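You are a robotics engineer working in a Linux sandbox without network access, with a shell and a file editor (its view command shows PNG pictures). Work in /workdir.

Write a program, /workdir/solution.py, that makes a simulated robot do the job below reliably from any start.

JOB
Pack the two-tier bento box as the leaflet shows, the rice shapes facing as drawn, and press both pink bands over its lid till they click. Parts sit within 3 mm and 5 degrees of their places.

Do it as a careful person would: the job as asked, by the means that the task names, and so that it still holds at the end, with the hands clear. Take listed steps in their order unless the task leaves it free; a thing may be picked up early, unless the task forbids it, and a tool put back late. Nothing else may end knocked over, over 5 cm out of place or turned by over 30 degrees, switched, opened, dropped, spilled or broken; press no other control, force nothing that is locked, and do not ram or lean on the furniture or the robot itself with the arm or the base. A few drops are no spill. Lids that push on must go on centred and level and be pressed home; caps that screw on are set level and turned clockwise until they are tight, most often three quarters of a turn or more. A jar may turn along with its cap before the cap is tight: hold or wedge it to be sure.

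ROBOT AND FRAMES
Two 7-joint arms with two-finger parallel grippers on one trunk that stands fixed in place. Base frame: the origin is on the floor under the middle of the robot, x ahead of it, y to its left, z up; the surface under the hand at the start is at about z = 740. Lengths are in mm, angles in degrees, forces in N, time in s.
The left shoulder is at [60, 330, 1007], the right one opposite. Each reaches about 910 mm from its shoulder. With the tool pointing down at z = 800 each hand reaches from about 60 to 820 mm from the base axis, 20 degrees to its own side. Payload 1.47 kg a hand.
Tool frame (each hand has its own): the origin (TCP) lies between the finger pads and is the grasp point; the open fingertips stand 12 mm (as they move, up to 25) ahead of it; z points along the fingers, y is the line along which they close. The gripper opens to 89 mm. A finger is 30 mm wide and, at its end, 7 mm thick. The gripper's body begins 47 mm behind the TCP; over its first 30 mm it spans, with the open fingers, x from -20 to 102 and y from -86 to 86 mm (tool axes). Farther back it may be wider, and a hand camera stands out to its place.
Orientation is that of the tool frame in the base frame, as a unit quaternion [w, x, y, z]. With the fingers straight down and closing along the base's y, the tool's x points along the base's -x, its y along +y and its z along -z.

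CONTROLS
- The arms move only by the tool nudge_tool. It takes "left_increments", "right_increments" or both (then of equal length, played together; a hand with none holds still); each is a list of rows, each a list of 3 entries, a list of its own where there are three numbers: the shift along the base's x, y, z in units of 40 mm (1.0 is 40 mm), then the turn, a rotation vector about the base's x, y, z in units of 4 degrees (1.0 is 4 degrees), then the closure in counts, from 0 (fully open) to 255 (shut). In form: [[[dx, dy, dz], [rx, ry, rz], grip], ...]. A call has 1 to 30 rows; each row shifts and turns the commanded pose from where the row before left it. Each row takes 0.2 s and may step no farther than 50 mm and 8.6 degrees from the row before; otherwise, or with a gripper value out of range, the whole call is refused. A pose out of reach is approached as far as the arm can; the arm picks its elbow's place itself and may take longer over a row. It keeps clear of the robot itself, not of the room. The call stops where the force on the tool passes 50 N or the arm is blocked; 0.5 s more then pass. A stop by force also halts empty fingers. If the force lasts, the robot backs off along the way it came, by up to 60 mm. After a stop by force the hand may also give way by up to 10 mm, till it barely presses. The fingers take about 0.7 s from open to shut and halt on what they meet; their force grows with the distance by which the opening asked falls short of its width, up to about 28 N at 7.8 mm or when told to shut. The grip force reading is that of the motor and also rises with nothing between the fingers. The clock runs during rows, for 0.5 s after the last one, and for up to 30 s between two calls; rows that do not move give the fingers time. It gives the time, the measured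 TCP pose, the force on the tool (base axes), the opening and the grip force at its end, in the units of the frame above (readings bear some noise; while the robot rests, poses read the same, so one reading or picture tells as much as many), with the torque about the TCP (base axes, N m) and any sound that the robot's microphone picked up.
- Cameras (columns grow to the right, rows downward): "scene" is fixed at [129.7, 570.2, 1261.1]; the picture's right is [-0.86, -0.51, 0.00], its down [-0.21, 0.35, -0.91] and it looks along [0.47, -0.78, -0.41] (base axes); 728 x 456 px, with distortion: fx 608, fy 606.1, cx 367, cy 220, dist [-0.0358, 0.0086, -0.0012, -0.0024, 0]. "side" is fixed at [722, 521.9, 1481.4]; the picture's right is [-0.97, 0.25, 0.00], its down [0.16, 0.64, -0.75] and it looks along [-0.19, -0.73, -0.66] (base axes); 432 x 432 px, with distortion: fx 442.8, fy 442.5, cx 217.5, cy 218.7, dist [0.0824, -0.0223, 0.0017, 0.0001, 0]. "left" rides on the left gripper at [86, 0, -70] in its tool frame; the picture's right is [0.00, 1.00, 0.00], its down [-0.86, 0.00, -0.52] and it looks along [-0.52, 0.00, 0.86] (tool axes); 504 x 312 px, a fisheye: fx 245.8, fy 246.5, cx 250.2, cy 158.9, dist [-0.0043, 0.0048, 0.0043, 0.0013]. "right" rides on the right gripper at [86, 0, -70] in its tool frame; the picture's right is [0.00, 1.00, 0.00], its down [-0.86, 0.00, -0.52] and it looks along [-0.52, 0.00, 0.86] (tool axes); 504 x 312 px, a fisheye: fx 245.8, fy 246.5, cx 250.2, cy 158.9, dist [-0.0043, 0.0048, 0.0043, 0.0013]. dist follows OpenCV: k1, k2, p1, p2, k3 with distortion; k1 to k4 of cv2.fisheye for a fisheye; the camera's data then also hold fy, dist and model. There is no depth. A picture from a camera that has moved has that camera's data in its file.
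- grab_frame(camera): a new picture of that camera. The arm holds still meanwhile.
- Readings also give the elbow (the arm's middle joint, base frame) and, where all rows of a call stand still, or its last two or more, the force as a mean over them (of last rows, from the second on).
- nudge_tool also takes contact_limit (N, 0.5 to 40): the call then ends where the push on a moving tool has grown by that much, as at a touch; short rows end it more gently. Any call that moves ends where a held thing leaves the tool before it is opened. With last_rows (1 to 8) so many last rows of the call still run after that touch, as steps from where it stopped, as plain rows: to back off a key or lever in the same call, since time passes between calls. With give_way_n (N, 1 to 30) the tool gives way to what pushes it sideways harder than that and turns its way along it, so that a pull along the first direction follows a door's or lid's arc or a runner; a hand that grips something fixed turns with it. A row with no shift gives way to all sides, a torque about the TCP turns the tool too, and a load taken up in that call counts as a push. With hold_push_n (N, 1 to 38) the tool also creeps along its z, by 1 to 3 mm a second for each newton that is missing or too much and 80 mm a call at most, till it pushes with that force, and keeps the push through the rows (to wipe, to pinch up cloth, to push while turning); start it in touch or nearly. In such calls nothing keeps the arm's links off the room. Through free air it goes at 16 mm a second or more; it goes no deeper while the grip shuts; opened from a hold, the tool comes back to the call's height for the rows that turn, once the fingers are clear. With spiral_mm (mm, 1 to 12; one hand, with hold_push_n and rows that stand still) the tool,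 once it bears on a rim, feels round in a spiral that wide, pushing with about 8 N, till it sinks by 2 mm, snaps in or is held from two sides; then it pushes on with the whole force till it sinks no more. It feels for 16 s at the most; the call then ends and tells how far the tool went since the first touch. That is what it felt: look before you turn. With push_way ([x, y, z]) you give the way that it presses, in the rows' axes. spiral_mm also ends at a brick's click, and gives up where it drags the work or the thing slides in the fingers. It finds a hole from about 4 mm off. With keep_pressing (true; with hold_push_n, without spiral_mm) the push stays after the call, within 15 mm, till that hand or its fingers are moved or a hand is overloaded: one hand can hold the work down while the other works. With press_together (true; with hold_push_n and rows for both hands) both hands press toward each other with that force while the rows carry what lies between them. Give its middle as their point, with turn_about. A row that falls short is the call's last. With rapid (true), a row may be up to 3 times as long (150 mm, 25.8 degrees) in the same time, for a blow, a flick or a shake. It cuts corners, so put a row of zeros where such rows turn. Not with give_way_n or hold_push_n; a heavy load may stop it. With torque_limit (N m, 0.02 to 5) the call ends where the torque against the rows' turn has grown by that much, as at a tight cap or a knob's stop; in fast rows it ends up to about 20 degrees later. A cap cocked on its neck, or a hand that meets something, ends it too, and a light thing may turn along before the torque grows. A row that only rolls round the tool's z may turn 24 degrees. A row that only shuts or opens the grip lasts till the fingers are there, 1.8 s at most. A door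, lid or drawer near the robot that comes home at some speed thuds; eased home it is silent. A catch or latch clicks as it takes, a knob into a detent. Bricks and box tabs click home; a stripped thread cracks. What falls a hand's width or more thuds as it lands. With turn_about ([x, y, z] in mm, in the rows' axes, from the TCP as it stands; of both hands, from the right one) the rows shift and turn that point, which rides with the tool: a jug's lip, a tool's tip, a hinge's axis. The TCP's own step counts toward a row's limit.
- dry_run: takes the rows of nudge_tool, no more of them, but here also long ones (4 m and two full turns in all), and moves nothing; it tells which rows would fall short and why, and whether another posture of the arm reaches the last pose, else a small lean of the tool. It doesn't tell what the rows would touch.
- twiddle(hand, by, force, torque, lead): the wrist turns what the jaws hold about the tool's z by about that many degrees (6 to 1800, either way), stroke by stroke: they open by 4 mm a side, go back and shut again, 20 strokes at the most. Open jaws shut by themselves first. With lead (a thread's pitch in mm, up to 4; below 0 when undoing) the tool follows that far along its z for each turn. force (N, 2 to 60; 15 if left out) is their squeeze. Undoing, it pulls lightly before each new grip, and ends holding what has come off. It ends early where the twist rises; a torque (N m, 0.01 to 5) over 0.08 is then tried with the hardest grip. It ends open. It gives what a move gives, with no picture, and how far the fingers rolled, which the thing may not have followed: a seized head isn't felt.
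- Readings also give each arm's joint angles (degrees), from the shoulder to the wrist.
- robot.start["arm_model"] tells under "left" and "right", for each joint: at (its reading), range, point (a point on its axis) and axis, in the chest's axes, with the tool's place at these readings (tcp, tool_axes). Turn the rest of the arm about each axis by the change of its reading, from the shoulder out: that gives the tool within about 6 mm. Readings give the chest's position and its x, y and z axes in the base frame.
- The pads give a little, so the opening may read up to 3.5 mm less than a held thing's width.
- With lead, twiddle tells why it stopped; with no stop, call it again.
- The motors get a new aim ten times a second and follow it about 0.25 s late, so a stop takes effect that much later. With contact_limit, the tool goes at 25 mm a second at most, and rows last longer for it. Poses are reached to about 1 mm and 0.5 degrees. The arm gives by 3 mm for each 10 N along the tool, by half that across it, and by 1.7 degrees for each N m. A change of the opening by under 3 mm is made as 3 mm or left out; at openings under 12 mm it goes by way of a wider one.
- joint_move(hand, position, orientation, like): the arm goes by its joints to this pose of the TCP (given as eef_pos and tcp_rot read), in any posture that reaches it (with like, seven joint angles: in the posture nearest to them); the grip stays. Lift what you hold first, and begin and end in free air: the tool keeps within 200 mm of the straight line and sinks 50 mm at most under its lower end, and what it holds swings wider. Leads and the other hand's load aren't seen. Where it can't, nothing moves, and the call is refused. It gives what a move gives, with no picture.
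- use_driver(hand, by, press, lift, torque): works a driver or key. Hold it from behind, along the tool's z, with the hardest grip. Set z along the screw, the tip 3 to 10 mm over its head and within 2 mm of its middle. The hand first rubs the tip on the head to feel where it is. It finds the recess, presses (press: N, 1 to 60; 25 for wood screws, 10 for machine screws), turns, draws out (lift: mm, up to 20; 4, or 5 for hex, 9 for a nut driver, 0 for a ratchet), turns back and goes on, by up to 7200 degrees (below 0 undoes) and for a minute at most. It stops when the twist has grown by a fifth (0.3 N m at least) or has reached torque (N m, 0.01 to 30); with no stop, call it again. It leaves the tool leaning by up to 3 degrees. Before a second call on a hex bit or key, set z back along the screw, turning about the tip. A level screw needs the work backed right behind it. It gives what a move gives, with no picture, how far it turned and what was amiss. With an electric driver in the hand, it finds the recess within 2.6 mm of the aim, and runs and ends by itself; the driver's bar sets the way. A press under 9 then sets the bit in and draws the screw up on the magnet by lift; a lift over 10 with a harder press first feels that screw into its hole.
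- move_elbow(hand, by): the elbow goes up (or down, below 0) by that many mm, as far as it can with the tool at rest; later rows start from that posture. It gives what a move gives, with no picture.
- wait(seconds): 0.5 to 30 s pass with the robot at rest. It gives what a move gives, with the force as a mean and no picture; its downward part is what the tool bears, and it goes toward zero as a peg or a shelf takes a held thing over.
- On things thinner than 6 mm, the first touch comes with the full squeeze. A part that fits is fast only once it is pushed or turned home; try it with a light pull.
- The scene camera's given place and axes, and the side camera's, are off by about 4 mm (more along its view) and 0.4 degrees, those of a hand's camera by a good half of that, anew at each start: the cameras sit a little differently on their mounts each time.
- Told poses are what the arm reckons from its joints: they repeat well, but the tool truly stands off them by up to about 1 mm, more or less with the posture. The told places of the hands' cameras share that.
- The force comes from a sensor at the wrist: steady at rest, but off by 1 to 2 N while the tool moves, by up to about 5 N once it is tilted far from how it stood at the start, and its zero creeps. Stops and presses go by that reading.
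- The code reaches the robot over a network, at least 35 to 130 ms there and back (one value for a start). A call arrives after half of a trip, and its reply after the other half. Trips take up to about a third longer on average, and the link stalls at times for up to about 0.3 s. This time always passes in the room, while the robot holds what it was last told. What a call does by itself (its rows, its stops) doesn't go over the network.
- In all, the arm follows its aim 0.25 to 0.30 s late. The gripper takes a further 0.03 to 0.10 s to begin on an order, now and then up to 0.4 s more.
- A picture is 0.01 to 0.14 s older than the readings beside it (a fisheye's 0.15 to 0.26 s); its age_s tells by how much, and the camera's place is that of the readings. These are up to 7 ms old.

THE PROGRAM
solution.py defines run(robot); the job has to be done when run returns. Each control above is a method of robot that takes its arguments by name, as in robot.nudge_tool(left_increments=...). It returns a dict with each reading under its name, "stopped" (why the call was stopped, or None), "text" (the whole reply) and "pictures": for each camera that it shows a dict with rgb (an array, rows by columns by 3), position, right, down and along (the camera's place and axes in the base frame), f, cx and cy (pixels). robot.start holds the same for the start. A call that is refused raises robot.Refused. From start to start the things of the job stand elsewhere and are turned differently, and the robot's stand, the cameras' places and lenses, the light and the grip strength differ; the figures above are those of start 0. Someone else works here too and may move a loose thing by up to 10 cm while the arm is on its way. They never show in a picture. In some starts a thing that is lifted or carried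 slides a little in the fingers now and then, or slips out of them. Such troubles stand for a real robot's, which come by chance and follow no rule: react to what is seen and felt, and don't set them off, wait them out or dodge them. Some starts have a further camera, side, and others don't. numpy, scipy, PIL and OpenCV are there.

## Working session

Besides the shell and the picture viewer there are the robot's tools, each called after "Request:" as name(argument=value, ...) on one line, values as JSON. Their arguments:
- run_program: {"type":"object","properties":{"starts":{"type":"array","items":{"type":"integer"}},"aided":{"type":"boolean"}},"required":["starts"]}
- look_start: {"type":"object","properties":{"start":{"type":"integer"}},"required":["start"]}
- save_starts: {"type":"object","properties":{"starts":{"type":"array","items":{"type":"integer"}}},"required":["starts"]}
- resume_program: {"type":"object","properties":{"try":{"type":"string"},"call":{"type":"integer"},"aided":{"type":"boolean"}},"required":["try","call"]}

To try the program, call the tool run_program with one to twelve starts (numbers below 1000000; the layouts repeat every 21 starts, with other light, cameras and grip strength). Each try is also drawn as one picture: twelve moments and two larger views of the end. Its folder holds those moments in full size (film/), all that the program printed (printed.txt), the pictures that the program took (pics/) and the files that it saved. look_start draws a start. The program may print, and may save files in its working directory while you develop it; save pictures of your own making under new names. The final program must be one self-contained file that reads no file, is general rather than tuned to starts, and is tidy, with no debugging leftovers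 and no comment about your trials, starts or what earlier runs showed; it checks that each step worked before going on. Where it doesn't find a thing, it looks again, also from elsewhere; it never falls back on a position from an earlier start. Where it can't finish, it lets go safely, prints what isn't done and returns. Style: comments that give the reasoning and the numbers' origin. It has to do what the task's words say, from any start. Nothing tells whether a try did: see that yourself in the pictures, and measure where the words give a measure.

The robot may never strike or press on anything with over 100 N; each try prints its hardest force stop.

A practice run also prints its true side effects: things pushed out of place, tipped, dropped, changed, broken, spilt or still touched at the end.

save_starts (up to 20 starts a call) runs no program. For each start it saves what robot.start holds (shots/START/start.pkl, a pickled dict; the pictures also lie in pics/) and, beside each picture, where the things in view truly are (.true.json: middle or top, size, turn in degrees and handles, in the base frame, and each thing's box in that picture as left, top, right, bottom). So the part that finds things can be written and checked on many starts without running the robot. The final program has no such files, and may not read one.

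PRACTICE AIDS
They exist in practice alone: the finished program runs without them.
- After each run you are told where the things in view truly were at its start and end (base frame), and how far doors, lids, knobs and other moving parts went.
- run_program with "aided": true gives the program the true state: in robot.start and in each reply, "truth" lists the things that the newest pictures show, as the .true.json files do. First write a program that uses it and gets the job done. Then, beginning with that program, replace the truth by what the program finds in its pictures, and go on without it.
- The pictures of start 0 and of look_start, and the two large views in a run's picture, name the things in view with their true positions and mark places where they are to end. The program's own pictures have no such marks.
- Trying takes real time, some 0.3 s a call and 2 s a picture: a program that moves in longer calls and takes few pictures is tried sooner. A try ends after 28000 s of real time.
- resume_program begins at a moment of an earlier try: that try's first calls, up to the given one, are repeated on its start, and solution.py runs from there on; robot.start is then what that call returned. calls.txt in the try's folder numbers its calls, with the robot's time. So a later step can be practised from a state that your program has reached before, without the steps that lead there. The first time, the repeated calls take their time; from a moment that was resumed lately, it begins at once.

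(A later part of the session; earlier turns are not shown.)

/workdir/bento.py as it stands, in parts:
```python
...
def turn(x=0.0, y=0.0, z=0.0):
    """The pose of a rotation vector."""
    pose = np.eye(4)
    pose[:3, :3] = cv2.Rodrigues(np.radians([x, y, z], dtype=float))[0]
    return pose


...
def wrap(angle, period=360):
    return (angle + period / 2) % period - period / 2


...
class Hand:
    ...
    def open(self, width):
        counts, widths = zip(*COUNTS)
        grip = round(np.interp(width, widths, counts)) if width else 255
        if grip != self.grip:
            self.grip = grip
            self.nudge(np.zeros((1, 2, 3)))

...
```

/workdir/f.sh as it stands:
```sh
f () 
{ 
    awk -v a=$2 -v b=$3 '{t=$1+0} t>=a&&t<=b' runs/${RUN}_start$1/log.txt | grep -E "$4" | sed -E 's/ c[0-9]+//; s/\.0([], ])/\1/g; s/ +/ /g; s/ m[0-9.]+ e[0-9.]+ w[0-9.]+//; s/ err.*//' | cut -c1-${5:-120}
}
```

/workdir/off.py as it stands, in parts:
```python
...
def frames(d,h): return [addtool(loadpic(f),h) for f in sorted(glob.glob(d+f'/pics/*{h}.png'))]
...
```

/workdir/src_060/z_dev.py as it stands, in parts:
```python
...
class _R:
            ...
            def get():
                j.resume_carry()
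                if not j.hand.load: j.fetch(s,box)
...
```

Request:
run_program(starts=[99,95,100,101,102,103,104,105,106,108,109,110], aided=true)

```text
start 99: the program ran to its end; ended at 1842 s after 1314 calls; force stops 0; side effects: none; picture: runs/061_start99/film.png
truly, at the start (base frame, mm): bento box middle [672.0, -156.0, 763.0], turned -94.0 degrees; upper bento tier middle [476.0, 41.0, 766.0], turned -61.0 degrees; bento lid middle [798.0, -147.0, 760.0], turned -91.0 degrees; green divider middle [649.0, 144.0, 764.0], turned -79.0 degrees; green divider middle [657.0, 105.0, 764.0], turned -79.0 degrees; green divider middle [664.0, 66.0, 764.0], turned -79.0 degrees; green divider middle [672.0, 27.0, 764.0], turned -79.0 degrees; heart onigiri middle [581.0, -299.0, 759.0], turned 9.0 degrees; heart onigiri middle [531.0, -504.0, 758.0], turned -3.0 degrees; triangle onigiri middle [437.0, -133.0, 753.0], turned 55.0 degrees; orange food cup middle [475.0, -300.0, 750.0], turned 74.0 degrees; omelette roll middle [399.0, -247.0, 753.0], turned -16.0 degrees; orange food cup middle [682.0, -321.0, 759.0], turned -26.0 degrees; omelette roll middle [722.0, -413.0, 762.0], turned 106.0 degrees; cherry tomato middle [639.0, -516.0, 752.0], turned -33.0 degrees; meatball middle [851.0, -491.0, 753.0], turned 61.0 degrees
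truly, at the end (base frame, mm): bento box middle [298.0, -47.0, 762.0], turned -91.0 degrees; upper bento tier middle [298.0, -46.0, 804.0], turned 90.0 degrees; bento lid middle [298.0, -47.0, 843.0], turned 90.0 degrees; green divider middle [298.0, -75.0, 805.0], turned -90.0 degrees; green divider middle [298.0, -18.0, 805.0], turned -90.0 degrees; green divider middle [297.0, -76.0, 760.0], turned -91.0 degrees; green divider middle [298.0, -18.0, 760.0], turned -91.0 degrees; heart onigiri middle [299.0, 10.0, 757.0], turned -91.0 degrees; heart onigiri middle [297.0, -104.0, 757.0], turned -90.0 degrees; triangle onigiri middle [296.0, -51.0, 757.0], turned 149.0 degrees; orange food cup middle [320.0, 10.0, 799.0], turned -136.0 degrees; omelette roll middle [320.0, -47.0, 802.0], turned 120.0 degrees; orange food cup middle [277.0, 11.0, 799.0], turned 138.0 degrees; omelette roll middle [276.0, -46.0, 802.0], turned -134.0 degrees; cherry tomato middle [276.0, 11.0, 805.0], turned -36.0 degrees; meatball middle [320.0, 9.0, 806.0], turned 98.0 degrees
Packed, and both bands clicked. No part measures over 2.2 mm or 0.4 degrees off.
end 1842s calls 1314 pics 184 real 1559

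start 95: the program ran to its end; ended at 1738 s after 1238 calls; force stops 0; side effects: none; picture: runs/061_start95/film.png
truly, at the start (base frame, mm): bento box middle [670.0, -175.0, 763.0], turned -90.0 degrees; upper bento tier middle [676.0, 81.0, 766.0], turned -78.0 degrees; bento lid middle [800.0, -175.0, 760.0], turned -92.0 degrees; green divider middle [495.0, 47.0, 764.0], turned -99.0 degrees; green divider middle [489.0, 8.0, 764.0], turned -99.0 degrees; green divider middle [483.0, -32.0, 764.0], turned -99.0 degrees; green divider middle [477.0, -72.0, 764.0], turned -99.0 degrees; heart onigiri middle [476.0, -277.0, 753.0], turned 56.0 degrees; heart onigiri middle [544.0, -435.0, 762.0], turned 84.0 degrees; triangle onigiri middle [357.0, -317.0, 753.0], turned 28.0 degrees; orange food cup middle [652.0, -314.0, 759.0], turned 131.0 degrees; omelette roll middle [678.0, -522.0, 753.0], turned -64.0 degrees; orange food cup middle [566.0, -347.0, 759.0], turned -102.0 degrees; omelette roll middle [385.0, -468.0, 753.0], turned -33.0 degrees; cherry tomato middle [591.0, -537.0, 752.0], turned -105.0 degrees; meatball middle [553.0, -261.0, 752.0], turned -85.0 degrees
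truly, at the end (base frame, mm): bento box middle [321.0, -21.0, 762.0], turned -91.0 degrees; upper bento tier middle [321.0, -21.0, 804.0], turned -91.0 degrees; bento lid middle [321.0, -21.0, 843.0], turned 89.0 degrees; green divider middle [321.0, -48.0, 805.0], turned -91.0 degrees; green divider middle [322.0, 7.0, 805.0], turned -91.0 degrees; green divider middle [321.0, 8.0, 760.0], turned -91.0 degrees; green divider middle [321.0, -49.0, 760.0], turned -91.0 degrees; heart onigiri middle [321.0, 36.0, 757.0], turned -91.0 degrees; heart onigiri middle [319.0, -77.0, 757.0], turned -91.0 degrees; triangle onigiri middle [319.0, -18.0, 757.0], turned 29.0 degrees; orange food cup middle [301.0, 37.0, 799.0], turned -37.0 degrees; omelette roll middle [300.0, -21.0, 802.0], turned -124.0 degrees; orange food cup middle [344.0, 36.0, 799.0], turned 122.0 degrees; omelette roll middle [343.0, -20.0, 802.0], turned -145.0 degrees; cherry tomato middle [302.0, 37.0, 805.0], turned -136.0 degrees; meatball middle [343.0, 34.0, 806.0], turned -32.0 degrees
Packed, and both bands clicked. No part measures over 1.8 mm or 0.7 degrees off.
end 1738s calls 1238 pics 181 real 1481

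start 100: the program ran to its end; ended at 1539 s after 1085 calls; force stops 0; side effects: none; picture: runs/061_start100/film.png
truly, at the start (base frame, mm): bento box middle [673.0, -120.0, 763.0], turned -91.0 degrees; upper bento tier middle [747.0, 94.0, 766.0], turned 93.0 degrees; bento lid middle [800.0, -125.0, 760.0], turned -92.0 degrees; green divider middle [639.0, 139.0, 764.0], turned -119.0 degrees; green divider middle [619.0, 104.0, 764.0], turned -119.0 degrees; green divider middle [600.0, 70.0, 764.0], turned -119.0 degrees; green divider middle [580.0, 35.0, 764.0], turned -119.0 degrees; heart onigiri middle [389.0, -410.0, 753.0], turned 17.0 degrees; heart onigiri middle [568.0, -230.0, 761.0], turned -62.0 degrees; triangle onigiri middle [382.0, -190.0, 753.0], turned -30.0 degrees; orange food cup middle [827.0, -390.0, 759.0], turned -18.0 degrees; omelette roll middle [692.0, -270.0, 762.0], turned 36.0 degrees; orange food cup middle [358.0, -306.0, 750.0], turned -104.0 degrees; omelette roll middle [614.0, -328.0, 762.0], turned 42.0 degrees; cherry tomato middle [554.0, -323.0, 761.0], turned -137.0 degrees; meatball middle [708.0, -461.0, 752.0], turned 166.0 degrees
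truly, at the end (base frame, mm): bento box middle [339.0, -18.0, 762.0], turned -90.0 degrees; upper bento tier middle [340.0, -17.0, 804.0], turned 90.0 degrees; bento lid middle [339.0, -17.0, 843.0], turned -90.0 degrees; green divider middle [340.0, -46.0, 805.0], turned -90.0 degrees; green divider middle [340.0, 12.0, 805.0], turned -90.0 degrees; green divider middle [339.0, -45.0, 760.0], turned -90.0 degrees; green divider middle [339.0, 11.0, 760.0], turned -90.0 degrees; heart onigiri middle [339.0, -75.0, 757.0], turned -90.0 degrees; heart onigiri middle [339.0, 40.0, 757.0], turned -90.0 degrees; triangle onigiri middle [343.0, -18.0, 757.0], turned -91.0 degrees; orange food cup middle [318.0, 39.0, 799.0], turned -153.0 degrees; omelette roll middle [318.0, -17.0, 802.0], turned 134.0 degrees; orange food cup middle [361.0, 40.0, 799.0], turned 128.0 degrees; omelette roll middle [361.0, -17.0, 802.0], turned 87.0 degrees; cherry tomato middle [318.0, 40.0, 805.0], turned -166.0 degrees; meatball middle [361.0, 40.0, 805.0], turned -149.0 degrees
Packed, and both bands clicked. No part measures over 1.9 mm or 0.9 degrees off.
end 1539s calls 1085 pics 154 real 1338

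start 101: the program ran to its end; ended at 1433 s after 1008 calls; force stops 0; side effects: none; picture: runs/061_start101/film.png
truly, at the start (base frame, mm): bento box middle [670.0, -128.0, 763.0], turned -88.0 degrees; upper bento tier middle [771.0, 129.0, 766.0], turned -75.0 degrees; bento lid middle [797.0, -101.0, 760.0], turned -88.0 degrees; green divider middle [582.0, 148.0, 764.0], turned -57.0 degrees; green divider middle [604.0, 114.0, 764.0], turned -57.0 degrees; green divider middle [626.0, 81.0, 764.0], turned -57.0 degrees; green divider middle [647.0, 47.0, 764.0], turned -57.0 degrees; heart onigiri middle [882.0, -381.0, 753.0], turned 148.0 degrees; heart onigiri middle [375.0, -219.0, 753.0], turned -87.0 degrees; triangle onigiri middle [584.0, -418.0, 762.0], turned 36.0 degrees; orange food cup middle [389.0, -285.0, 750.0], turned -129.0 degrees; omelette roll middle [432.0, -452.0, 753.0], turned -56.0 degrees; orange food cup middle [756.0, -285.0, 759.0], turned -22.0 degrees; omelette roll middle [650.0, -410.0, 762.0], turned 80.0 degrees; cherry tomato middle [673.0, -467.0, 752.0], turned 7.0 degrees; meatball middle [474.0, -267.0, 752.0], turned -40.0 degrees
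truly, at the end (base frame, mm): bento box middle [339.0, -18.0, 762.0], turned -89.0 degrees; upper bento tier middle [339.0, -18.0, 804.0], turned -90.0 degrees; bento lid middle [339.0, -18.0, 843.0], turned 90.0 degrees; green divider middle [338.0, 11.0, 760.0], turned -90.0 degrees; green divider middle [339.0, -46.0, 760.0], turned -89.0 degrees; green divider middle [339.0, 11.0, 805.0], turned -90.0 degrees; green divider middle [339.0, -47.0, 805.0], turned -90.0 degrees; heart onigiri middle [339.0, -75.0, 757.0], turned -89.0 degrees; heart onigiri middle [338.0, 39.0, 757.0], turned -90.0 degrees; triangle onigiri middle [343.0, -19.0, 757.0], turned -90.0 degrees; orange food cup middle [361.0, 39.0, 799.0], turned 126.0 degrees; omelette roll middle [361.0, -17.0, 802.0], turned -101.0 degrees; orange food cup middle [317.0, 37.0, 799.0], turned -158.0 degrees; omelette roll middle [318.0, -18.0, 802.0], turned -128.0 degrees; cherry tomato middle [318.0, 38.0, 805.0], turned 9.0 degrees; meatball middle [360.0, 38.0, 805.0], turned -42.0 degrees
Packed, and both bands clicked. No part measures over 1.9 mm or 0.8 degrees off.
end 1433s calls 1008 pics 142 real 1303

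start 102: the program ran to its end; ended at 1817 s after 1279 calls; force stops 0; side effects: none; picture: runs/061_start102/film.png
truly, at the start (base frame, mm): bento box middle [670.0, -125.0, 763.0], turned -90.0 degrees; upper bento tier middle [739.0, 129.0, 766.0], turned -88.0 degrees; bento lid middle [795.0, -120.0, 760.0], turned -93.0 degrees; green divider middle [576.0, 122.0, 764.0], turned -71.0 degrees; green divider middle [589.0, 84.0, 764.0], turned -71.0 degrees; green divider middle [601.0, 46.0, 764.0], turned -71.0 degrees; green divider middle [614.0, 9.0, 764.0], turned -71.0 degrees; heart onigiri middle [808.0, -285.0, 762.0], turned -10.0 degrees; heart onigiri middle [412.0, -267.0, 753.0], turned -146.0 degrees; triangle onigiri middle [551.0, -349.0, 762.0], turned -85.0 degrees; orange food cup middle [724.0, -278.0, 759.0], turned -39.0 degrees; omelette roll middle [445.0, -184.0, 753.0], turned 148.0 degrees; orange food cup middle [803.0, -425.0, 759.0], turned 95.0 degrees; omelette roll middle [929.0, -379.0, 753.0], turned -167.0 degrees; cherry tomato middle [599.0, -452.0, 752.0], turned 45.0 degrees; meatball middle [672.0, -337.0, 761.0], turned 9.0 degrees
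truly, at the end (base frame, mm): bento box middle [339.0, -35.0, 762.0], turned -91.0 degrees; upper bento tier middle [339.0, -36.0, 804.0], turned -91.0 degrees; bento lid middle [339.0, -35.0, 843.0], turned -91.0 degrees; green divider middle [339.0, -63.0, 805.0], turned -91.0 degrees; green divider middle [339.0, -63.0, 761.0], turned -91.0 degrees; green divider middle [340.0, -7.0, 760.0], turned -91.0 degrees; green divider middle [340.0, -7.0, 805.0], turned -91.0 degrees; heart onigiri middle [338.0, -93.0, 757.0], turned -91.0 degrees; heart onigiri middle [341.0, 22.0, 757.0], turned -91.0 degrees; triangle onigiri middle [338.0, -32.0, 757.0], turned 29.0 degrees; orange food cup middle [362.0, 21.0, 799.0], turned -175.0 degrees; omelette roll middle [361.0, -35.0, 802.0], turned 132.0 degrees; orange food cup middle [320.0, 22.0, 799.0], turned -25.0 degrees; meatball middle [361.0, 19.0, 805.0], turned -21.0 degrees; fish cake middle [317.0, -92.0, 799.0], turned 103.0 degrees; pink band middle [340.0, 21.0, 798.0], turned -91.0 degrees
Packed, and both bands clicked. No part measures over 2.0 mm or 1.0 degrees off.
end 1817s calls 1279 pics 187 real 1589

start 103: the program ran to its end; ended at 1390 s after 946 calls; force stops 0; side effects: none; picture: runs/061_start103/film.png
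truly, at the start (base frame, mm): bento box middle [670.0, -125.0, 763.0], turned -90.0 degrees; upper bento tier middle [768.0, 92.0, 766.0], turned -84.0 degrees; bento lid middle [800.0, -125.0, 760.0], turned -92.0 degrees; green divider middle [624.0, 165.0, 764.0], turned -83.0 degrees; green divider middle [629.0, 126.0, 764.0], turned -83.0 degrees; green divider middle [634.0, 86.0, 764.0], turned -83.0 degrees; green divider middle [639.0, 46.0, 764.0], turned -83.0 degrees; heart onigiri middle [422.0, -16.0, 753.0], turned 63.0 degrees; heart onigiri middle [504.0, -215.0, 753.0], turned 113.0 degrees; triangle onigiri middle [563.0, -21.0, 753.0], turned -92.0 degrees; orange food cup middle [408.0, -178.0, 750.0], turned 111.0 degrees; omelette roll middle [684.0, -287.0, 762.0], turned -122.0 degrees; orange food cup middle [469.0, -293.0, 750.0], turned 66.0 degrees; omelette roll middle [676.0, -463.0, 753.0], turned 102.0 degrees; cherry tomato middle [383.0, -364.0, 752.0], turned 52.0 degrees; meatball middle [857.0, -427.0, 752.0], turned -50.0 degrees
truly, at the end (base frame, mm): bento box middle [299.0, 102.0, 762.0], turned -90.0 degrees; upper bento tier middle [300.0, 103.0, 804.0], turned 90.0 degrees; bento lid middle [300.0, 103.0, 843.0], turned 90.0 degrees; green divider middle [299.0, 131.0, 760.0], turned -90.0 degrees; green divider middle [299.0, 74.0, 760.0], turned -90.0 degrees; green divider middle [300.0, 132.0, 805.0], turned -90.0 degrees; green divider middle [299.0, 75.0, 805.0], turned -90.0 degrees; heart onigiri middle [299.0, 159.0, 757.0], turned -89.0 degrees; heart onigiri middle [299.0, 45.0, 757.0], turned -90.0 degrees; triangle onigiri middle [296.0, 97.0, 757.0], turned 151.0 degrees; orange food cup middle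 [322.0, 160.0, 799.0], turned -25.0 degrees; omelette roll middle [321.0, 102.0, 802.0], turned -106.0 degrees; orange food cup middle [278.0, 159.0, 799.0], turned -69.0 degrees; omelette roll middle [279.0, 103.0, 802.0], turned 101.0 degrees; cherry tomato middle [278.0, 160.0, 805.0], turned -8.0 degrees; meatball middle [320.0, 159.0, 805.0], turned 73.0 degrees
Packed, and both bands clicked. No part measures over 1.5 mm or 1.5 degrees off.
end 1390s calls 946 pics 131 real 1211

start 104: the program ran to its end; ended at 1426 s after 1028 calls; force stops 0; side effects: none; picture: runs/061_start104/film.png
truly, at the start (base frame, mm): bento box middle [670.0, -125.0, 763.0], turned -90.0 degrees; upper bento tier middle [748.0, 120.0, 766.0], turned -83.0 degrees; bento lid middle [791.0, -131.0, 760.0], turned -88.0 degrees; green divider middle [600.0, 187.0, 764.0], turned -96.0 degrees; green divider middle [596.0, 148.0, 764.0], turned -96.0 degrees; green divider middle [592.0, 108.0, 764.0], turned -96.0 degrees; green divider middle [587.0, 68.0, 764.0], turned -96.0 degrees; heart onigiri middle [531.0, -37.0, 753.0], turned 162.0 degrees; heart onigiri middle [623.0, -458.0, 757.0], turned -60.0 degrees; triangle onigiri middle [527.0, -211.0, 753.0], turned -177.0 degrees; orange food cup middle [446.0, -390.0, 750.0], turned 101.0 degrees; omelette roll middle [757.0, -419.0, 762.0], turned 109.0 degrees; orange food cup middle [823.0, -406.0, 759.0], turned 98.0 degrees; omelette roll middle [581.0, -296.0, 762.0], turned 121.0 degrees; cherry tomato middle [760.0, -307.0, 761.0], turned -20.0 degrees; meatball middle [462.0, -222.0, 752.0], turned 30.0 degrees
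truly, at the end (base frame, mm): bento box middle [336.0, -36.0, 762.0], turned -90.0 degrees; upper bento tier middle [336.0, -35.0, 804.0], turned -90.0 degrees; bento lid middle [336.0, -36.0, 843.0], turned -90.0 degrees; green divider middle [336.0, -63.0, 805.0], turned -90.0 degrees; green divider middle [336.0, -6.0, 805.0], turned -90.0 degrees; green divider middle [336.0, -64.0, 760.0], turned -90.0 degrees; green divider middle [337.0, -7.0, 760.0], turned -90.0 degrees; heart onigiri middle [336.0, 21.0, 757.0], turned -90.0 degrees; heart onigiri middle [336.0, -94.0, 757.0], turned -90.0 degrees; triangle onigiri middle [336.0, -31.0, 757.0], turned 30.0 degrees; orange food cup middle [358.0, 23.0, 799.0], turned -4.0 degrees; omelette roll middle [315.0, -34.0, 802.0], turned 139.0 degrees; orange food cup middle [314.0, 22.0, 799.0], turned -38.0 degrees; omelette roll middle [357.0, -35.0, 802.0], turned 137.0 degrees; cherry tomato middle [314.0, 23.0, 805.0], turned 24.0 degrees; meatball middle [356.0, 22.0, 805.0], turned -6.0 degrees
Packed, and both bands clicked. No part measures over 1.8 mm or 1.2 degrees off.
end 1426s calls 1028 pics 142 real 1246

start 105: the program ran to its end; ended at 1470 s after 1087 calls; force stops 0; side effects: none; picture: runs/061_start105/film.png
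truly, at the start (base frame, mm): bento box middle [670.0, -225.0, 763.0], turned -90.0 degrees; upper bento tier middle [762.0, 22.0, 766.0], turned 99.0 degrees; bento lid middle [794.0, -211.0, 760.0], turned -90.0 degrees; green divider middle [504.0, 0.0, 764.0], turned -82.0 degrees; green divider middle [509.0, -40.0, 764.0], turned -82.0 degrees; green divider middle [515.0, -79.0, 764.0], turned -82.0 degrees; green divider middle [520.0, -119.0, 764.0], turned -82.0 degrees; heart onigiri middle [647.0, -405.0, 762.0], turned 13.0 degrees; heart onigiri middle [379.0, -506.0, 753.0], turned -76.0 degrees; triangle onigiri middle [527.0, -315.0, 753.0], turned -70.0 degrees; orange food cup middle [371.0, -342.0, 750.0], turned 97.0 degrees; omelette roll middle [649.0, -483.0, 762.0], turned -76.0 degrees; orange food cup middle [752.0, -361.0, 759.0], turned -114.0 degrees; omelette roll middle [536.0, -462.0, 762.0], turned -120.0 degrees; cherry tomato middle [447.0, -453.0, 752.0], turned -81.0 degrees; meatball middle [743.0, -566.0, 752.0], turned -60.0 degrees
truly, at the end (base frame, mm): bento box middle [340.0, -35.0, 762.0], turned -90.0 degrees; upper bento tier middle [341.0, -34.0, 804.0], turned 90.0 degrees; bento lid middle [340.0, -34.0, 843.0], turned 91.0 degrees; green divider middle [340.0, -7.0, 760.0], turned -90.0 degrees; green divider middle [341.0, -63.0, 760.0], turned -90.0 degrees; green divider middle [340.0, -6.0, 805.0], turned -90.0 degrees; green divider middle [341.0, -62.0, 805.0], turned 90.0 degrees; heart onigiri middle [340.0, -92.0, 757.0], turned -90.0 degrees; heart onigiri middle [339.0, 23.0, 757.0], turned -90.0 degrees; triangle onigiri middle [345.0, -35.0, 757.0], turned -90.0 degrees; orange food cup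 middle [362.0, 24.0, 799.0], turned 7.0 degrees; omelette roll middle [320.0, -35.0, 802.0], turned -34.0 degrees; orange food cup middle [319.0, 23.0, 799.0], turned 142.0 degrees; omelette roll middle [362.0, -34.0, 802.0], turned -76.0 degrees; cherry tomato middle [319.0, 23.0, 805.0], turned -49.0 degrees; meatball middle [362.0, 23.0, 805.0], turned -29.0 degrees
Packed, and both bands clicked. No part measures over 2.1 mm or 1.3 degrees off.
end 1470s calls 1087 pics 154 real 1300

start 106: the program ran to its end; ended at 1459 s after 980 calls; force stops 0; side effects: none; picture: runs/061_start106/film.png
truly, at the start (base frame, mm): bento box middle [672.0, -107.0, 763.0], turned -90.0 degrees; upper bento tier middle [717.0, 97.0, 766.0], turned 75.0 degrees; bento lid middle [800.0, -125.0, 760.0], turned -92.0 degrees; green divider middle [564.0, 146.0, 764.0], turned -116.0 degrees; green divider middle [547.0, 110.0, 764.0], turned -116.0 degrees; green divider middle [529.0, 74.0, 764.0], turned -116.0 degrees; green divider middle [512.0, 38.0, 764.0], turned -116.0 degrees; heart onigiri middle [590.0, -464.0, 753.0], turned 21.0 degrees; heart onigiri middle [510.0, -378.0, 762.0], turned 105.0 degrees; triangle onigiri middle [444.0, -243.0, 753.0], turned 119.0 degrees; orange food cup middle [422.0, -427.0, 750.0], turned -60.0 degrees; omelette roll middle [842.0, -436.0, 758.0], turned 139.0 degrees; orange food cup middle [419.0, -340.0, 750.0], turned 128.0 degrees; omelette roll middle [616.0, -391.0, 762.0], turned 129.0 degrees; cherry tomato middle [658.0, -246.0, 752.0], turned 40.0 degrees; meatball middle [758.0, -228.0, 752.0], turned 136.0 degrees
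truly, at the end (base frame, mm): bento box middle [321.0, -37.0, 762.0], turned 89.0 degrees; upper bento tier middle [321.0, -38.0, 804.0], turned 89.0 degrees; bento lid middle [321.0, -38.0, 843.0], turned 89.0 degrees; green divider middle [321.0, -66.0, 805.0], turned -91.0 degrees; green divider middle [322.0, -9.0, 805.0], turned -91.0 degrees; green divider middle [321.0, -66.0, 760.0], turned -91.0 degrees; green divider middle [321.0, -9.0, 760.0], turned -91.0 degrees; heart onigiri middle [319.0, -94.0, 757.0], turned -91.0 degrees; heart onigiri middle [321.0, 20.0, 757.0], turned -91.0 degrees; triangle onigiri middle [325.0, -36.0, 757.0], turned -92.0 degrees; orange food cup middle [301.0, 21.0, 799.0], turned -151.0 degrees; omelette roll middle [299.0, -37.0, 802.0], turned -102.0 degrees; orange food cup middle [343.0, 20.0, 799.0], turned 23.0 degrees; omelette roll middle [343.0, -38.0, 802.0], turned 144.0 degrees; cherry tomato middle [300.0, 20.0, 805.0], turned 23.0 degrees; meatball middle [343.0, 20.0, 805.0], turned -135.0 degrees
Packed, and both bands clicked. No part measures over 1.4 mm or 0.9 degrees off.
end 1459s calls 980 pics 133 real 1313

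start 108: the program ran to its end; ended at 1433 s after 1016 calls; force stops 0; side effects: none; picture: runs/061_start108/film.png
truly, at the start (base frame, mm): bento box middle [676.0, -135.0, 763.0], turned -87.0 degrees; upper bento tier middle [780.0, 110.0, 766.0], turned 76.0 degrees; bento lid middle [801.0, -112.0, 760.0], turned -91.0 degrees; green divider middle [638.0, 138.0, 764.0], turned -93.0 degrees; green divider middle [636.0, 98.0, 764.0], turned -93.0 degrees; green divider middle [634.0, 59.0, 764.0], turned -93.0 degrees; green divider middle [631.0, 19.0, 764.0], turned -93.0 degrees; heart onigiri middle [540.0, 45.0, 753.0], turned 98.0 degrees; heart onigiri middle [541.0, -456.0, 757.0], turned 68.0 degrees; triangle onigiri middle [726.0, -407.0, 762.0], turned -72.0 degrees; orange food cup middle [821.0, -276.0, 759.0], turned 4.0 degrees; omelette roll middle [904.0, -427.0, 753.0], turned -92.0 degrees; orange food cup middle [456.0, -238.0, 750.0], turned -133.0 degrees; omelette roll middle [639.0, -435.0, 762.0], turned 21.0 degrees; cherry tomato middle [458.0, -423.0, 752.0], turned -133.0 degrees; meatball middle [389.0, -328.0, 752.0], turned 121.0 degrees
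truly, at the end (base frame, mm): bento box middle [339.0, -37.0, 762.0], turned -91.0 degrees; upper bento tier middle [339.0, -37.0, 804.0], turned 89.0 degrees; bento lid middle [339.0, -37.0, 843.0], turned -91.0 degrees; green divider middle [339.0, -66.0, 805.0], turned -91.0 degrees; green divider middle [341.0, -8.0, 805.0], turned -91.0 degrees; green divider middle [339.0, -66.0, 760.0], turned -91.0 degrees; green divider middle [340.0, -9.0, 760.0], turned -91.0 degrees; heart onigiri middle [340.0, 19.0, 757.0], turned -91.0 degrees; heart onigiri middle [339.0, -94.0, 757.0], turned -90.0 degrees; triangle onigiri middle [338.0, -35.0, 757.0], turned 29.0 degrees; orange food cup middle [319.0, 21.0, 799.0], turned -146.0 degrees; omelette roll middle [318.0, -37.0, 802.0], turned 10.0 degrees; orange food cup middle [363.0, 20.0, 799.0], turned 2.0 degrees; omelette roll middle [362.0, -38.0, 802.0], turned 109.0 degrees; cherry tomato middle [320.0, 20.0, 805.0], turned -106.0 degrees; meatball middle [362.0, 20.0, 805.0], turned 150.0 degrees
Packed, and both bands clicked. No part measures over 1.7 mm or 0.7 degrees off.
end 1433s calls 1016 pics 135 real 1280

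start 109: the program ran to its end; ended at 1363 s after 961 calls; force stops 0; side effects: none; picture: runs/061_start109/film.png
truly, at the start (base frame, mm): bento box middle [670.0, -125.0, 763.0], turned -90.0 degrees; upper bento tier middle [733.0, 114.0, 766.0], turned -91.0 degrees; bento lid middle [792.0, -111.0, 760.0], turned -91.0 degrees; green divider middle [565.0, 169.0, 764.0], turned -67.0 degrees; green divider middle [581.0, 133.0, 764.0], turned -67.0 degrees; green divider middle [597.0, 96.0, 764.0], turned -67.0 degrees; green divider middle [613.0, 59.0, 764.0], turned -67.0 degrees; heart onigiri middle [801.0, -251.0, 760.0], turned 27.0 degrees; heart onigiri middle [551.0, -350.0, 762.0], turned -94.0 degrees; triangle onigiri middle [813.0, -343.0, 762.0], turned 8.0 degrees; orange food cup middle [556.0, -217.0, 750.0], turned 173.0 degrees; omelette roll middle [433.0, -355.0, 753.0], turned -23.0 degrees; orange food cup middle [711.0, -289.0, 759.0], turned -90.0 degrees; omelette roll middle [697.0, -411.0, 762.0], turned -19.0 degrees; cherry tomato middle [624.0, -358.0, 761.0], turned -173.0 degrees; meatball middle [422.0, -205.0, 752.0], turned 44.0 degrees
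truly, at the end (base frame, mm): bento box middle [339.0, -34.0, 762.0], turned -90.0 degrees; upper bento tier middle [339.0, -33.0, 804.0], turned -91.0 degrees; bento lid middle [338.0, -33.0, 843.0], turned 89.0 degrees; green divider middle [339.0, -62.0, 805.0], turned -91.0 degrees; green divider middle [339.0, -4.0, 805.0], turned -91.0 degrees; green divider middle [339.0, -5.0, 760.0], turned -90.0 degrees; green divider middle [338.0, -62.0, 760.0], turned 90.0 degrees; heart onigiri middle [338.0, -91.0, 757.0], turned -90.0 degrees; heart onigiri middle [339.0, 23.0, 757.0], turned -90.0 degrees; triangle onigiri middle [343.0, -34.0, 757.0], turned -90.0 degrees; orange food cup middle [362.0, 24.0, 799.0], turned -83.0 degrees; orange food cup middle [317.0, 23.0, 799.0], turned 119.0 degrees; omelette roll middle [317.0, -33.0, 802.0], turned 130.0 degrees; cherry tomato middle [317.0, 25.0, 805.0], turned 158.0 degrees; meatball middle [360.0, 23.0, 805.0], turned -46.0 degrees; fish cake middle [318.0, -89.0, 799.0], turned 7.0 degrees
Packed, and both bands clicked. No part measures over 1.8 mm or 0.5 degrees off.
end 1363s calls 961 pics 130 real 1226

start 110: the program ran to its end; ended at 1451 s after 1025 calls; force stops 0; side effects: none; picture: runs/061_start110/film.png
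truly, at the start (base frame, mm): bento box middle [675.0, -132.0, 763.0], turned -90.0 degrees; upper bento tier middle [717.0, 110.0, 766.0], turned -86.0 degrees; bento lid middle [804.0, -152.0, 760.0], turned -91.0 degrees; green divider middle [544.0, 124.0, 764.0], turned -83.0 degrees; green divider middle [549.0, 84.0, 764.0], turned -83.0 degrees; green divider middle [553.0, 44.0, 764.0], turned -83.0 degrees; green divider middle [558.0, 4.0, 764.0], turned -83.0 degrees; heart onigiri middle [756.0, -293.0, 762.0], turned 137.0 degrees; heart onigiri middle [852.0, -403.0, 758.0], turned 10.0 degrees; triangle onigiri middle [546.0, -319.0, 762.0], turned -131.0 degrees; orange food cup middle [412.0, -428.0, 750.0], turned -124.0 degrees; omelette roll middle [557.0, -436.0, 762.0], turned -178.0 degrees; orange food cup middle [716.0, -434.0, 759.0], turned -144.0 degrees; omelette roll middle [631.0, -448.0, 759.0], turned -172.0 degrees; cherry tomato middle [793.0, -409.0, 761.0], turned -48.0 degrees; meatball middle [368.0, -280.0, 752.0], turned -90.0 degrees
truly, at the end (base frame, mm): bento box middle [320.0, -53.0, 762.0], turned -90.0 degrees; upper bento tier middle [321.0, -53.0, 804.0], turned -90.0 degrees; bento lid middle [321.0, -53.0, 843.0], turned 90.0 degrees; green divider middle [320.0, -82.0, 805.0], turned -90.0 degrees; green divider middle [321.0, -24.0, 805.0], turned -90.0 degrees; green divider middle [320.0, -81.0, 760.0], turned -90.0 degrees; green divider middle [321.0, -25.0, 760.0], turned -90.0 degrees; heart onigiri middle [320.0, 3.0, 757.0], turned -90.0 degrees; heart onigiri middle [319.0, -110.0, 757.0], turned -90.0 degrees; triangle onigiri middle [324.0, -51.0, 757.0], turned -89.0 degrees; orange food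 cup middle [343.0, 4.0, 799.0], turned 161.0 degrees; omelette roll middle [342.0, -53.0, 802.0], turned -177.0 degrees; orange food cup middle [299.0, 5.0, 799.0], turned 97.0 degrees; omelette roll middle [299.0, -53.0, 802.0], turned -5.0 degrees; cherry tomato middle [300.0, 4.0, 805.0], turned -94.0 degrees; meatball middle [343.0, 3.0, 806.0], turned -46.0 degrees
Packed, and both bands clicked. No part measures over 2.0 mm or 1.3 degrees off.
end 1451s calls 1025 pics 140 real 1296
```

```bash
cd /workdir && cp bento.py solution_keep.py && cp -r src src_061 && python sm.py 061 520; cat sm.py | head -50
```

```text
## 95 1736s worst 1.7 meatball BAD [] own: fish0.9 pot0.9 band0.4 band1.8
   704:meatball has slipped out; 1106:roll has slipped out; 1135:REVERSED roll False [4.697999954223633]; 1502:DRAG pot; 1535:FEEL tier True; 1708:band has slipped out; 1736:FEEL band True
## 99 1840s worst 1.7 meatball BAD [] own: fish0.5 pot0.9 band0.2 band1.2
   444:jaws missed heart; 1005:jaws missed meatball; 1055:meatball has slipped outx2; 1381:right hand did not get there; 1618:FEEL tier True
## 100 1537s worst 1.4 tier BAD [] own: fish0.5 pot1.9 band0.1 band1.5
   691:cup does not go inx2; 1115:right arm stopped on its way; 1118:roll has slipped out; 1149:REVERSED roll False [4.5970001220703125]; 1330:FEEL tier True
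## 101 1427s worst 1.7 cup BAD [] own: fish1.3 pot1.5 band1. band1.3
   910:right hand did not get there; 1230:FEEL tier True
## 102 1811s worst 2.5 tomato BAD [] own: fish0.8 pot1. band0.3 band1.
   98:box has moved; 891:right hand did not get there; 894:roll has slipped out; 926:REVERSED roll False [2.1089999675750732]; 944:DRAG roll; 991:something is in way at roll; 1271:pot has slipped out; 1290:DRAG pot; 1324:FEEL tier True; 1381:DRAG fish cake; 1480:right arm stopped on its way; 1483:band has slipped out
## 103 1384s worst 1.8 meatball BAD [] own: fish1.3 pot1.2 band0. band1.2
   307:left hand did not get there; 1187:FEEL tier True
## 104 1420s worst 2.5 onigiri BAD [] own: fish0.9 pot0.7 band0.3 band1.
   1232:FEEL tier True
## 105 1467s worst 1.4 tier BAD [] own: fish1. pot0.7 band0. band2.1
   290:right hand did not get therex2; 980:jaws missed roll; 1262:FEEL tier True
## 106 1453s worst 1.7 cup BAD [] own: fish0.9 pot1.4 band0.7 band0.4
   1260:FEEL tier True
## 108 1427s worst 1.9 onigiri BAD [] own: fish0.8 pot1.7 band0.1 band1.2
   1148:DRAG fish cake; 1246:FEEL tier True
## 109 1360s worst 1.5 cup BAD [] own: fish1.3 pot0.2 band0.1 band1.8
   576:FEEL divider True; 1156:FEEL tier True
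## 110 1445s worst 1.9 onigiri BAD [] own: fish0.6 pot0.7 band0. band1.4
   961:right hand did not get there; 1155:DRAG fish cake; 1255:FEEL tier True
# sm.py RUN : per start the setbacks and the true end state
import sys,glob,re,pickle,numpy as np,itertools
sys.path.insert(0,'.')
from bento import turn,wrap
for d in sorted(glob.glob(f'runs/{sys.argv[1]}_start*'),key=lambda d:int(d.split('start')[1])):
    L=open(d+'/log.txt').read().split('\n');ev=[];last={};step=None
    for l in L:
        if m:=re.search(r'== (.*)',l): step=m[1]
        if m:=re.search(r'^(\d+)s.*(SETBACK|DRAG|FEEL|REVERSED|FORCED|DRILL|Traceback|WATCHDOG) ?(.*)',l):
            t=re.sub(r' m\d\.\d\d e.*|\|.*|the |\(stopped.*','',m[3]).strip();ev.append((m[1],('' if m[2]=='SETBACK' else m[2]+' ')+t))
        if 'Traceback' in l: ev.append(('','CRASH'))
        if m:=re.search(r'RESULT ([a-z ]+) (\[[^\]]*\]|None)',l): last[step]=(m[1],m[2])
    out=[f"{g[0][0]}:{k}"+(f"x{len(g)}" if len(g)>1 else '') for k,g in((k,list(g)) for k,g in itertools.groupby(ev,key=lambda e:e[1]))]
    F=pickle.load(open(d+'/frames.pkl','rb'));T=F[-1]['truth'] or [];bad=[];worst=(0,'')
    B={t['name']:t for t in T}
    if 'bento box' in B:
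        yaw=wrap(B['bento box']['yaw']+90,180)-90
        for t in T:
            n=t['name'];c=np.array(t['centre'])-('triangle' in n)*4.1*turn(z=t['yaw'])[:3,1]
            h=B.get('upper bento tier') if c[2]>790 and 'tier' not in n else B['bento box']
            x,y,_=turn(z=-yaw)[:3,:3]@(c-h['centre'])
            P=[(28.3,0),(-28.3,0)] if 'divider' in n else [(57,0),(-57,0)] if 'heart' in n else [(-57,21.5),(-57,-21.5)] if 'cup' in n else [(0,21.5),(0,-21.5)] if 'roll' in n else [(-57,21.5)] if 'meat' in n else [(-57,-21.5)] if 'tomato' in n else [(57,-21)] if 'fish' in n else [(0,0)]
            e=min(np.hypot(x-a,y-b) for a,b in P);rep=360 if 'heart' in n else 120 if 'tri' in n else 180 if 'div' in n or 'bento' in n else 0
            dy=abs(wrap(t['yaw']-yaw,rep)) if rep else 0;tl=0 if 'meat' in n or 'tomato' in n else t['tilt']
            worst=max(worst,(round(e,1),n.split()[-1]))
            if e>2.6 or dy>4 or tl>4: bad.append(f"{n.split()[-1] if 'oni' not in n else n[:5]} {e:.1f} y{dy:.0f} t{tl}")
    print(f"## {d.split('start')[1]} {[l for l in L if l[:1].isdigit()][-1].split()[0]} worst {worst[0]} {worst[1]} BAD {bad} own:",*[f"{k[:4]}{v.split()[0][1:] if v!='None' else v}" for k,v in last.values() if k in('pot','fish cake','band')]);print('  ','; '.join(out)[:int(sys.argv[2]) if sys.argv[2:] else 600])
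```

```bash
cd /workdir && for d in runs/06[01]_*; do grep "RESULT band" $d/log.txt | sed -E 's/.*RESULT band (\[[^]]*\]|None) //; s/ t0.0//; s/ e0.* w0\.[0-9]+//; s/,-?0\.0,-?0\.0//' | tr '\n' '|'; echo " ${d#runs/}"; done; python - <<'E'
import pickle,glob,numpy as np
from bento import turn,wrap
for d in sorted(glob.glob('runs/0[3-6]*_start*/frames.pkl')):
    try: F=pickle.load(open(d,'rb'))
    except Exception: continue
    out=set()
    for f in F[-2:]:
        T=f.get('truth') or [];B={t['name']:t for t in T}
        if 'bento box' not in B: continue
        b=B['bento box'];yaw=wrap(b['yaw']+90,180)-90
        for t in T:
            if 'band' in t['name'] and 796<t['centre'][2]<802:
                x,y,_=turn(z=-yaw)[:3,:3]@(np.array(t['centre'])-b['centre']);out.add((round(float(x),1),round(float(y),1),t['centre'][2]))
    if out: print(d[5:-11],out)
E
```

```text
-0.7 y-0.7 m0.44 |1.3 y-0.1 m0.47 | 060_start107
-1.1 y0.1 m0.48 |0.6 y0.3 m0.53 | 060_start85
-0.5 y0.6 m0.42 |1.0 y-0.4 m0.44 | 060_start87
-0.6 y-0.1 m0.40 |1.5 y-0.4 m0.42 | 060_start90
-1.6 y-0.4 m0.45 |1.0 y-0.2 m0.44 | 060_start91
-1.5 y0.3 m0.49 |0.5 y-0.4 m0.47 | 060_start92
0.1 y-1.7 m0.41 |1.3 y-0.4 m0.46 | 060_start93
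-0.1 y-1.1 m0.46 |0.9 y-0.0 m0.46 | 060_start94
0.4 y0.8 m0.41 | 060_start95
-0.8 y-1.1 m0.36 |0.5 y0.6 m0.45 | 060_start97
-1.2 y0.8 m0.39 |0.1 y0.7 m0.46 | 060_start98
 060_start99
-0.1 y-0.9 m0.41 |1.5 y-0.0 m0.36 | 061_start100
-1.0 y-0.8 m0.45 |1.3 y-0.6 m0.48 | 061_start101
-0.3 y1.0 m0.45 |1.0 y-0.6 m0.47 | 061_start102
-0.0 y1.5 m0.40 |1.2 y0.3 m0.50 | 061_start103
-0.3 y1.2 m0.44 |1.0 y-1.0 m0.51 | 061_start104
0.0 y0.5 m0.43 |2.1 y-0.0 m0.35 | 061_start105
-0.7 y-0.7 m0.36 |0.4 y-0.5 m0.45 | 061_start106
-0.1 y-0.6 m0.18 |1.2 y0.3 m0.31 | 061_start108
0.1 y-0.3 m0.34 |1.8 y-0.5 m0.31 | 061_start109
-0.0 y0.4 m0.40 |1.4 y0.2 m0.37 | 061_start110
-0.4 y-0.2 m0.53 |1.8 y-0.4 m0.42 | 061_start95
-0.2 y-0.1 m0.35 |1.2 y-0.4 m0.33 | 061_start99
055_start65 {(-56.0, 0.0, 798.0), (56.0, -0.0, 798.0)}
```

```bash
cd /workdir; RUN=061; . ./f.sh; f 100 675 740 "." 150; echo; f 105 283 300 "." 190;  f 105 965 982 "." 150; echo; f 99 430 446 "." 150
```

```text
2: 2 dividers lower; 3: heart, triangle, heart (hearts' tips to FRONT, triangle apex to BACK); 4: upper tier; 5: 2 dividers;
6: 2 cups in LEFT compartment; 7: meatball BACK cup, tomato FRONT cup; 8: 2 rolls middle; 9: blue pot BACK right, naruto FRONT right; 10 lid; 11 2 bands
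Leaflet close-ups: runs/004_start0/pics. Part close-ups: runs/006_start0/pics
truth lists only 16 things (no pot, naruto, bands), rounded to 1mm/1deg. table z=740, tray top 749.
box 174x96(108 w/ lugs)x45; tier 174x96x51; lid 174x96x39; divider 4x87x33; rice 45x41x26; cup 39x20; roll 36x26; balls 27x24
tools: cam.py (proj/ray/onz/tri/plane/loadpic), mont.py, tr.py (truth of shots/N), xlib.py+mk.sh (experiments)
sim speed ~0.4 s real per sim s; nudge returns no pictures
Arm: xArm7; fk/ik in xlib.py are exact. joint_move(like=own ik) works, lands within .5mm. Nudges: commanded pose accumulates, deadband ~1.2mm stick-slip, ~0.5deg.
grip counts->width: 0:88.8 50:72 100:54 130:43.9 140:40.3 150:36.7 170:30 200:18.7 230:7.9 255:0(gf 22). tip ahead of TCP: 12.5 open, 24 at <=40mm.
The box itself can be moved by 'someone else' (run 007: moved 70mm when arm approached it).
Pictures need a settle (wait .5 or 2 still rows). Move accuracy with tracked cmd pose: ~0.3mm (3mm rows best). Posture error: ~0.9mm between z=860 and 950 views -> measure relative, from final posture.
--
--
ctx N+4: wrote inspect/drag/unpack/finish; forearm bulges outward 24mm (sill contact in run 029_12)
run 030: divider slipped out & lies flat -> added flat->on end->upright regrasps, band lying; 'left the tool' can be spurious; joint_move refusals are remembered; meatball = local vividness x speckle
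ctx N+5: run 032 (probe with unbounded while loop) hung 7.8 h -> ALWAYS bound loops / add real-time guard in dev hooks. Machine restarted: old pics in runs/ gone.
runs 033/034: joint_move never refuses empty-handed (but near q6~-13 may land 45deg from like); LOADED it refuses load tilt >~60deg per move or passing wrist singularity (q6=-13,|q5|=90). Dividers lean 18deg in rack. 
p5.py edits: no wrist flip, travel(then=), Hand.press, latch, leaning dividers, lacquer lid, PACKED_CUP rim, no in-hand vision (traces/missing), inspect top-down median of 3. sim.py OK on all 21. -> run 035
run 035 crashed in dev hook; start 0: box moved lengthwise -> added Fit.all_round
ctx N+6: run 036: 'snap' may come in the ease-off call; lid slid 5.5mm in jaws (start 2) -> false 'does not go in'; slipped band lands astride; dropped heart was stood up upside down (top is rough, underside smooth)
p8.py: clicked flag, lost_load, press_home/FEEL, ball_in_cup (mottle), fallen (perch, askew), is_reversed + upturned grasps. backup src_036
sm.py RUN [chars]: per-start summary of setbacks + true end errors. run 037 (22,24..30): 7/8 to end
ctx N+7: p9/p10 applied (rings/roughness, recover is_near, ball slant entry, outward offsets, cup-with-ball drag, rice drag). backup src_037
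--
p11-p14 applied; z_dev DRILL=[kinds] ('kind!' = pretend reversed) appended to solution.py runs recovery drills
run 039 = drills (divider,heart!,roll!,cup,pot,triangle!,band,divider) on 24,27,28,29; dr.py prints them compactly. box still routed over bands in 6,13,18,20 (height weight 3)
ctx N+8: p16-p18 (sill as points, q1 +-100, at_rest, band withdrawal, resume_carry, planner pruning); t18.py = kinematic stand-up test
p19 (set_aside lookahead); run 040 (40..47 aided): all 8 to end
run 041 (9,16,22,30,48,49,50,52): fails 9 (meatball rolled to y=423), 16 (band), 49 (heart askew in box; planner slow), 52 (no free way band). sl.py RUNS lists slips
686s p70 stack 339.7,-19.6,779 y-89.4 t0 | true [340, -19, 805] y91 t0
686s p70 load 24.5 0.1 | true [438, -279, 750] y-97 t0
691s p70 .. nudge_tool stopped in row 11 (right hand): touch [([364.8, 39.1, 846.6], [-0.5, 0, 1.5])]
691s p70 SETBACK the cup does not go in
694s p70 == cup (-57, 21.5, 10)
697s p71 stack 339.9,-19,779 y-89.2 t0 | true [341, -18, 805] y91 t0
697s p71 load 24.5 0 | true [438, -279, 750] y-97 t0
702s p71 .. nudge_tool stopped in row 11 (right hand): touch [([365.1, 40.2, 846.6], [-0.2, -0.4, 1.5])]
702s p71 SETBACK the cup does not go in
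705s p71 == cup (-57, 21.5, 10)
725s p71 release 359.4,-306.3,738.9 y0.1 t0.1 [-1.3 1.2 1.7] 0.0
727s p71 weak 14 14.3 0.1

288s p36 hover 523.5,-316.7,739.7 y49.9 t0 | true [527, -315, 753] y-70 t0
290s p36 grip 40 3 [0.1 0. 0.4]
290s p36 .. nudge_tool stopped in row 1 (right hand): the held thing left the tool; the commanded pose is now the measured one [([526.6, -315.1, 775.6], [0.2, 0.2, -0.2])]
290s p36 SETBACK the right hand did not get there (stopped in row 1 (right ha
293s p36 load 40 3 | true [527, -315, 753] y-70 t0
293s p36 == triangle (0, 0, 4)
970s p104 locate roll 649.5,-483.1,749 y-0 t0 m0.66 | true [649, -483, 762] y-76 t0
970s p104 take right 649.5,-483.1,792.9 y180 t0 [47. 35.3 33. 37.5]
977s p105 hover 649.6,-483.2,749.1 y-0 t0 | true [649, -483, 762] y-76 t0
980s p105 SETBACK the jaws missed the roll
982s p105 == roll (0, -21.5, 10)

432s p42 hover 530.6,-499.5,745.4 y-3.2 t20.3 | true [531, -504, 758] y-3 t18
434s p42 weak 42.4 42.5 0.0
437s p42 weak 41.699999999999996 41.2 0.0
440s p42 weak 40.99999999999999 40.3 0.0
443s p42 weak 40.29999999999999 40.3 0.1
444s p42 SETBACK the jaws missed the heart
446s p42 == heart (57, 0, 4)
```

```bash
cd /workdir && RUN=061; . ./f.sh; f 100 600 686 "take|hover|grip|release|locate|weak" 130; f 100 727 860 "take|hover|grip|release|locate|RESULT|touch" 130; grep -c "cup does not go in" runs/0[56]*/log.txt | grep -v ":0"; f 105 982 1040 "take|hover|grip|locate" 130; sed -n '/c69[0-9]/p' runs/061_start105/log.txt | head -0; grep -A2 "^977s" runs/061_start105/log.txt | cut -c1-60
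```

```text
602s p63 locate divider 639,139.7,748 y60.8 t0 m0.63 | true [639, 139, 764] y-119 t0
602s p63 take left 639,139.7,794.6 y150.8 t0 [17 4 0 12]
610s p64 hover 638.8,139.2,747.8 y60.7 t0 | true [639, 139, 764] y-119 t0
612s p64 grip 4.1 25.9 [ 0.2 0.1 -0.7]
634s p65 release 341.1,-47.7,788.8 y90.7 t0.1 [ 0.9 -0.6 -0.3] 25.5
636s p65 weak 12 12.9 0.1
653s p68 locate cup 359.3,-306.2,740 y-0 t0 m0.45 | true [358, -306, 750] y-104 t0
653s p68 take right 359.3,-303.6,783.1 y90 t36 [14. 21.5 24. 14. ]
662s p69 hover 359,-306.5,739.6 y-0 t0 | true [358, -306, 750] y-104 t0
664s p69 grip 24.5 0.1 [-1.1 1.6 0.8]
761s p78 locate cup 438.8,-279.6,740 y-0 t0 m0.44 | true [438, -279, 750] y-97 t0
761s p78 take right 437,-277.7,783.1 y135 t36 [14. 21.5 24. 14. ]
769s p79 hover 438.7,-279.6,739.7 y-0 t0 | true [438, -279, 750] y-97 t0
771s p79 grip 24.5 0.1 [-0.8 1.4 1.6]
799s p80 release 361.5,39.1,790.1 y-134.2 t0.2 [-0.4 -0.1 1. ] 0.0
807s p81 RESULT cup [0.3 0. ] -0.1,-0.3,0 y0 t0 true [ 0.1 -1.1] y38 t0 z789.0
820s p83 locate cup 827.5,-390.1,749 y0 t0 m0.64 | true [827, -390, 759] y-18 t0
820s p83 take right 821.1,-383.7,790.7 y135 t49 [14. 21.5 24. 14. ]
827s p84 hover 827.7,-390.3,749.5 y0 t0 | true [827, -390, 759] y-18 t0
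829s p84 grip 23.5 0.1 [-1. 2.4 1.2]
runs/056_start69/log.txt:2
runs/061_start100/log.txt:2
1018s p112 locate roll 650.1,-482.8,749 y-0 t0 m0.44 | true [650, -483, 762] y-77 t0
1018s p112 take right 650.1,-482.8,792.9 y135 t0 [47. 35.3 33. 37.5]
1023s p113 hover 650.3,-483.3,748.9 y-0 t0 | true [650, -483, 762] y-77 t0
1025s p113 grip 33.2 1.5 [ 0.5 -0.2 0.9]
977s c721 p105   hover 649.6,-483.2,749.1 y-0.0 t0.0 m0.48 e
980s c724 p105  SETBACK the jaws missed the roll m0.48 e0.63
982s c726 p105 == roll (0, -21.5, 10)
```

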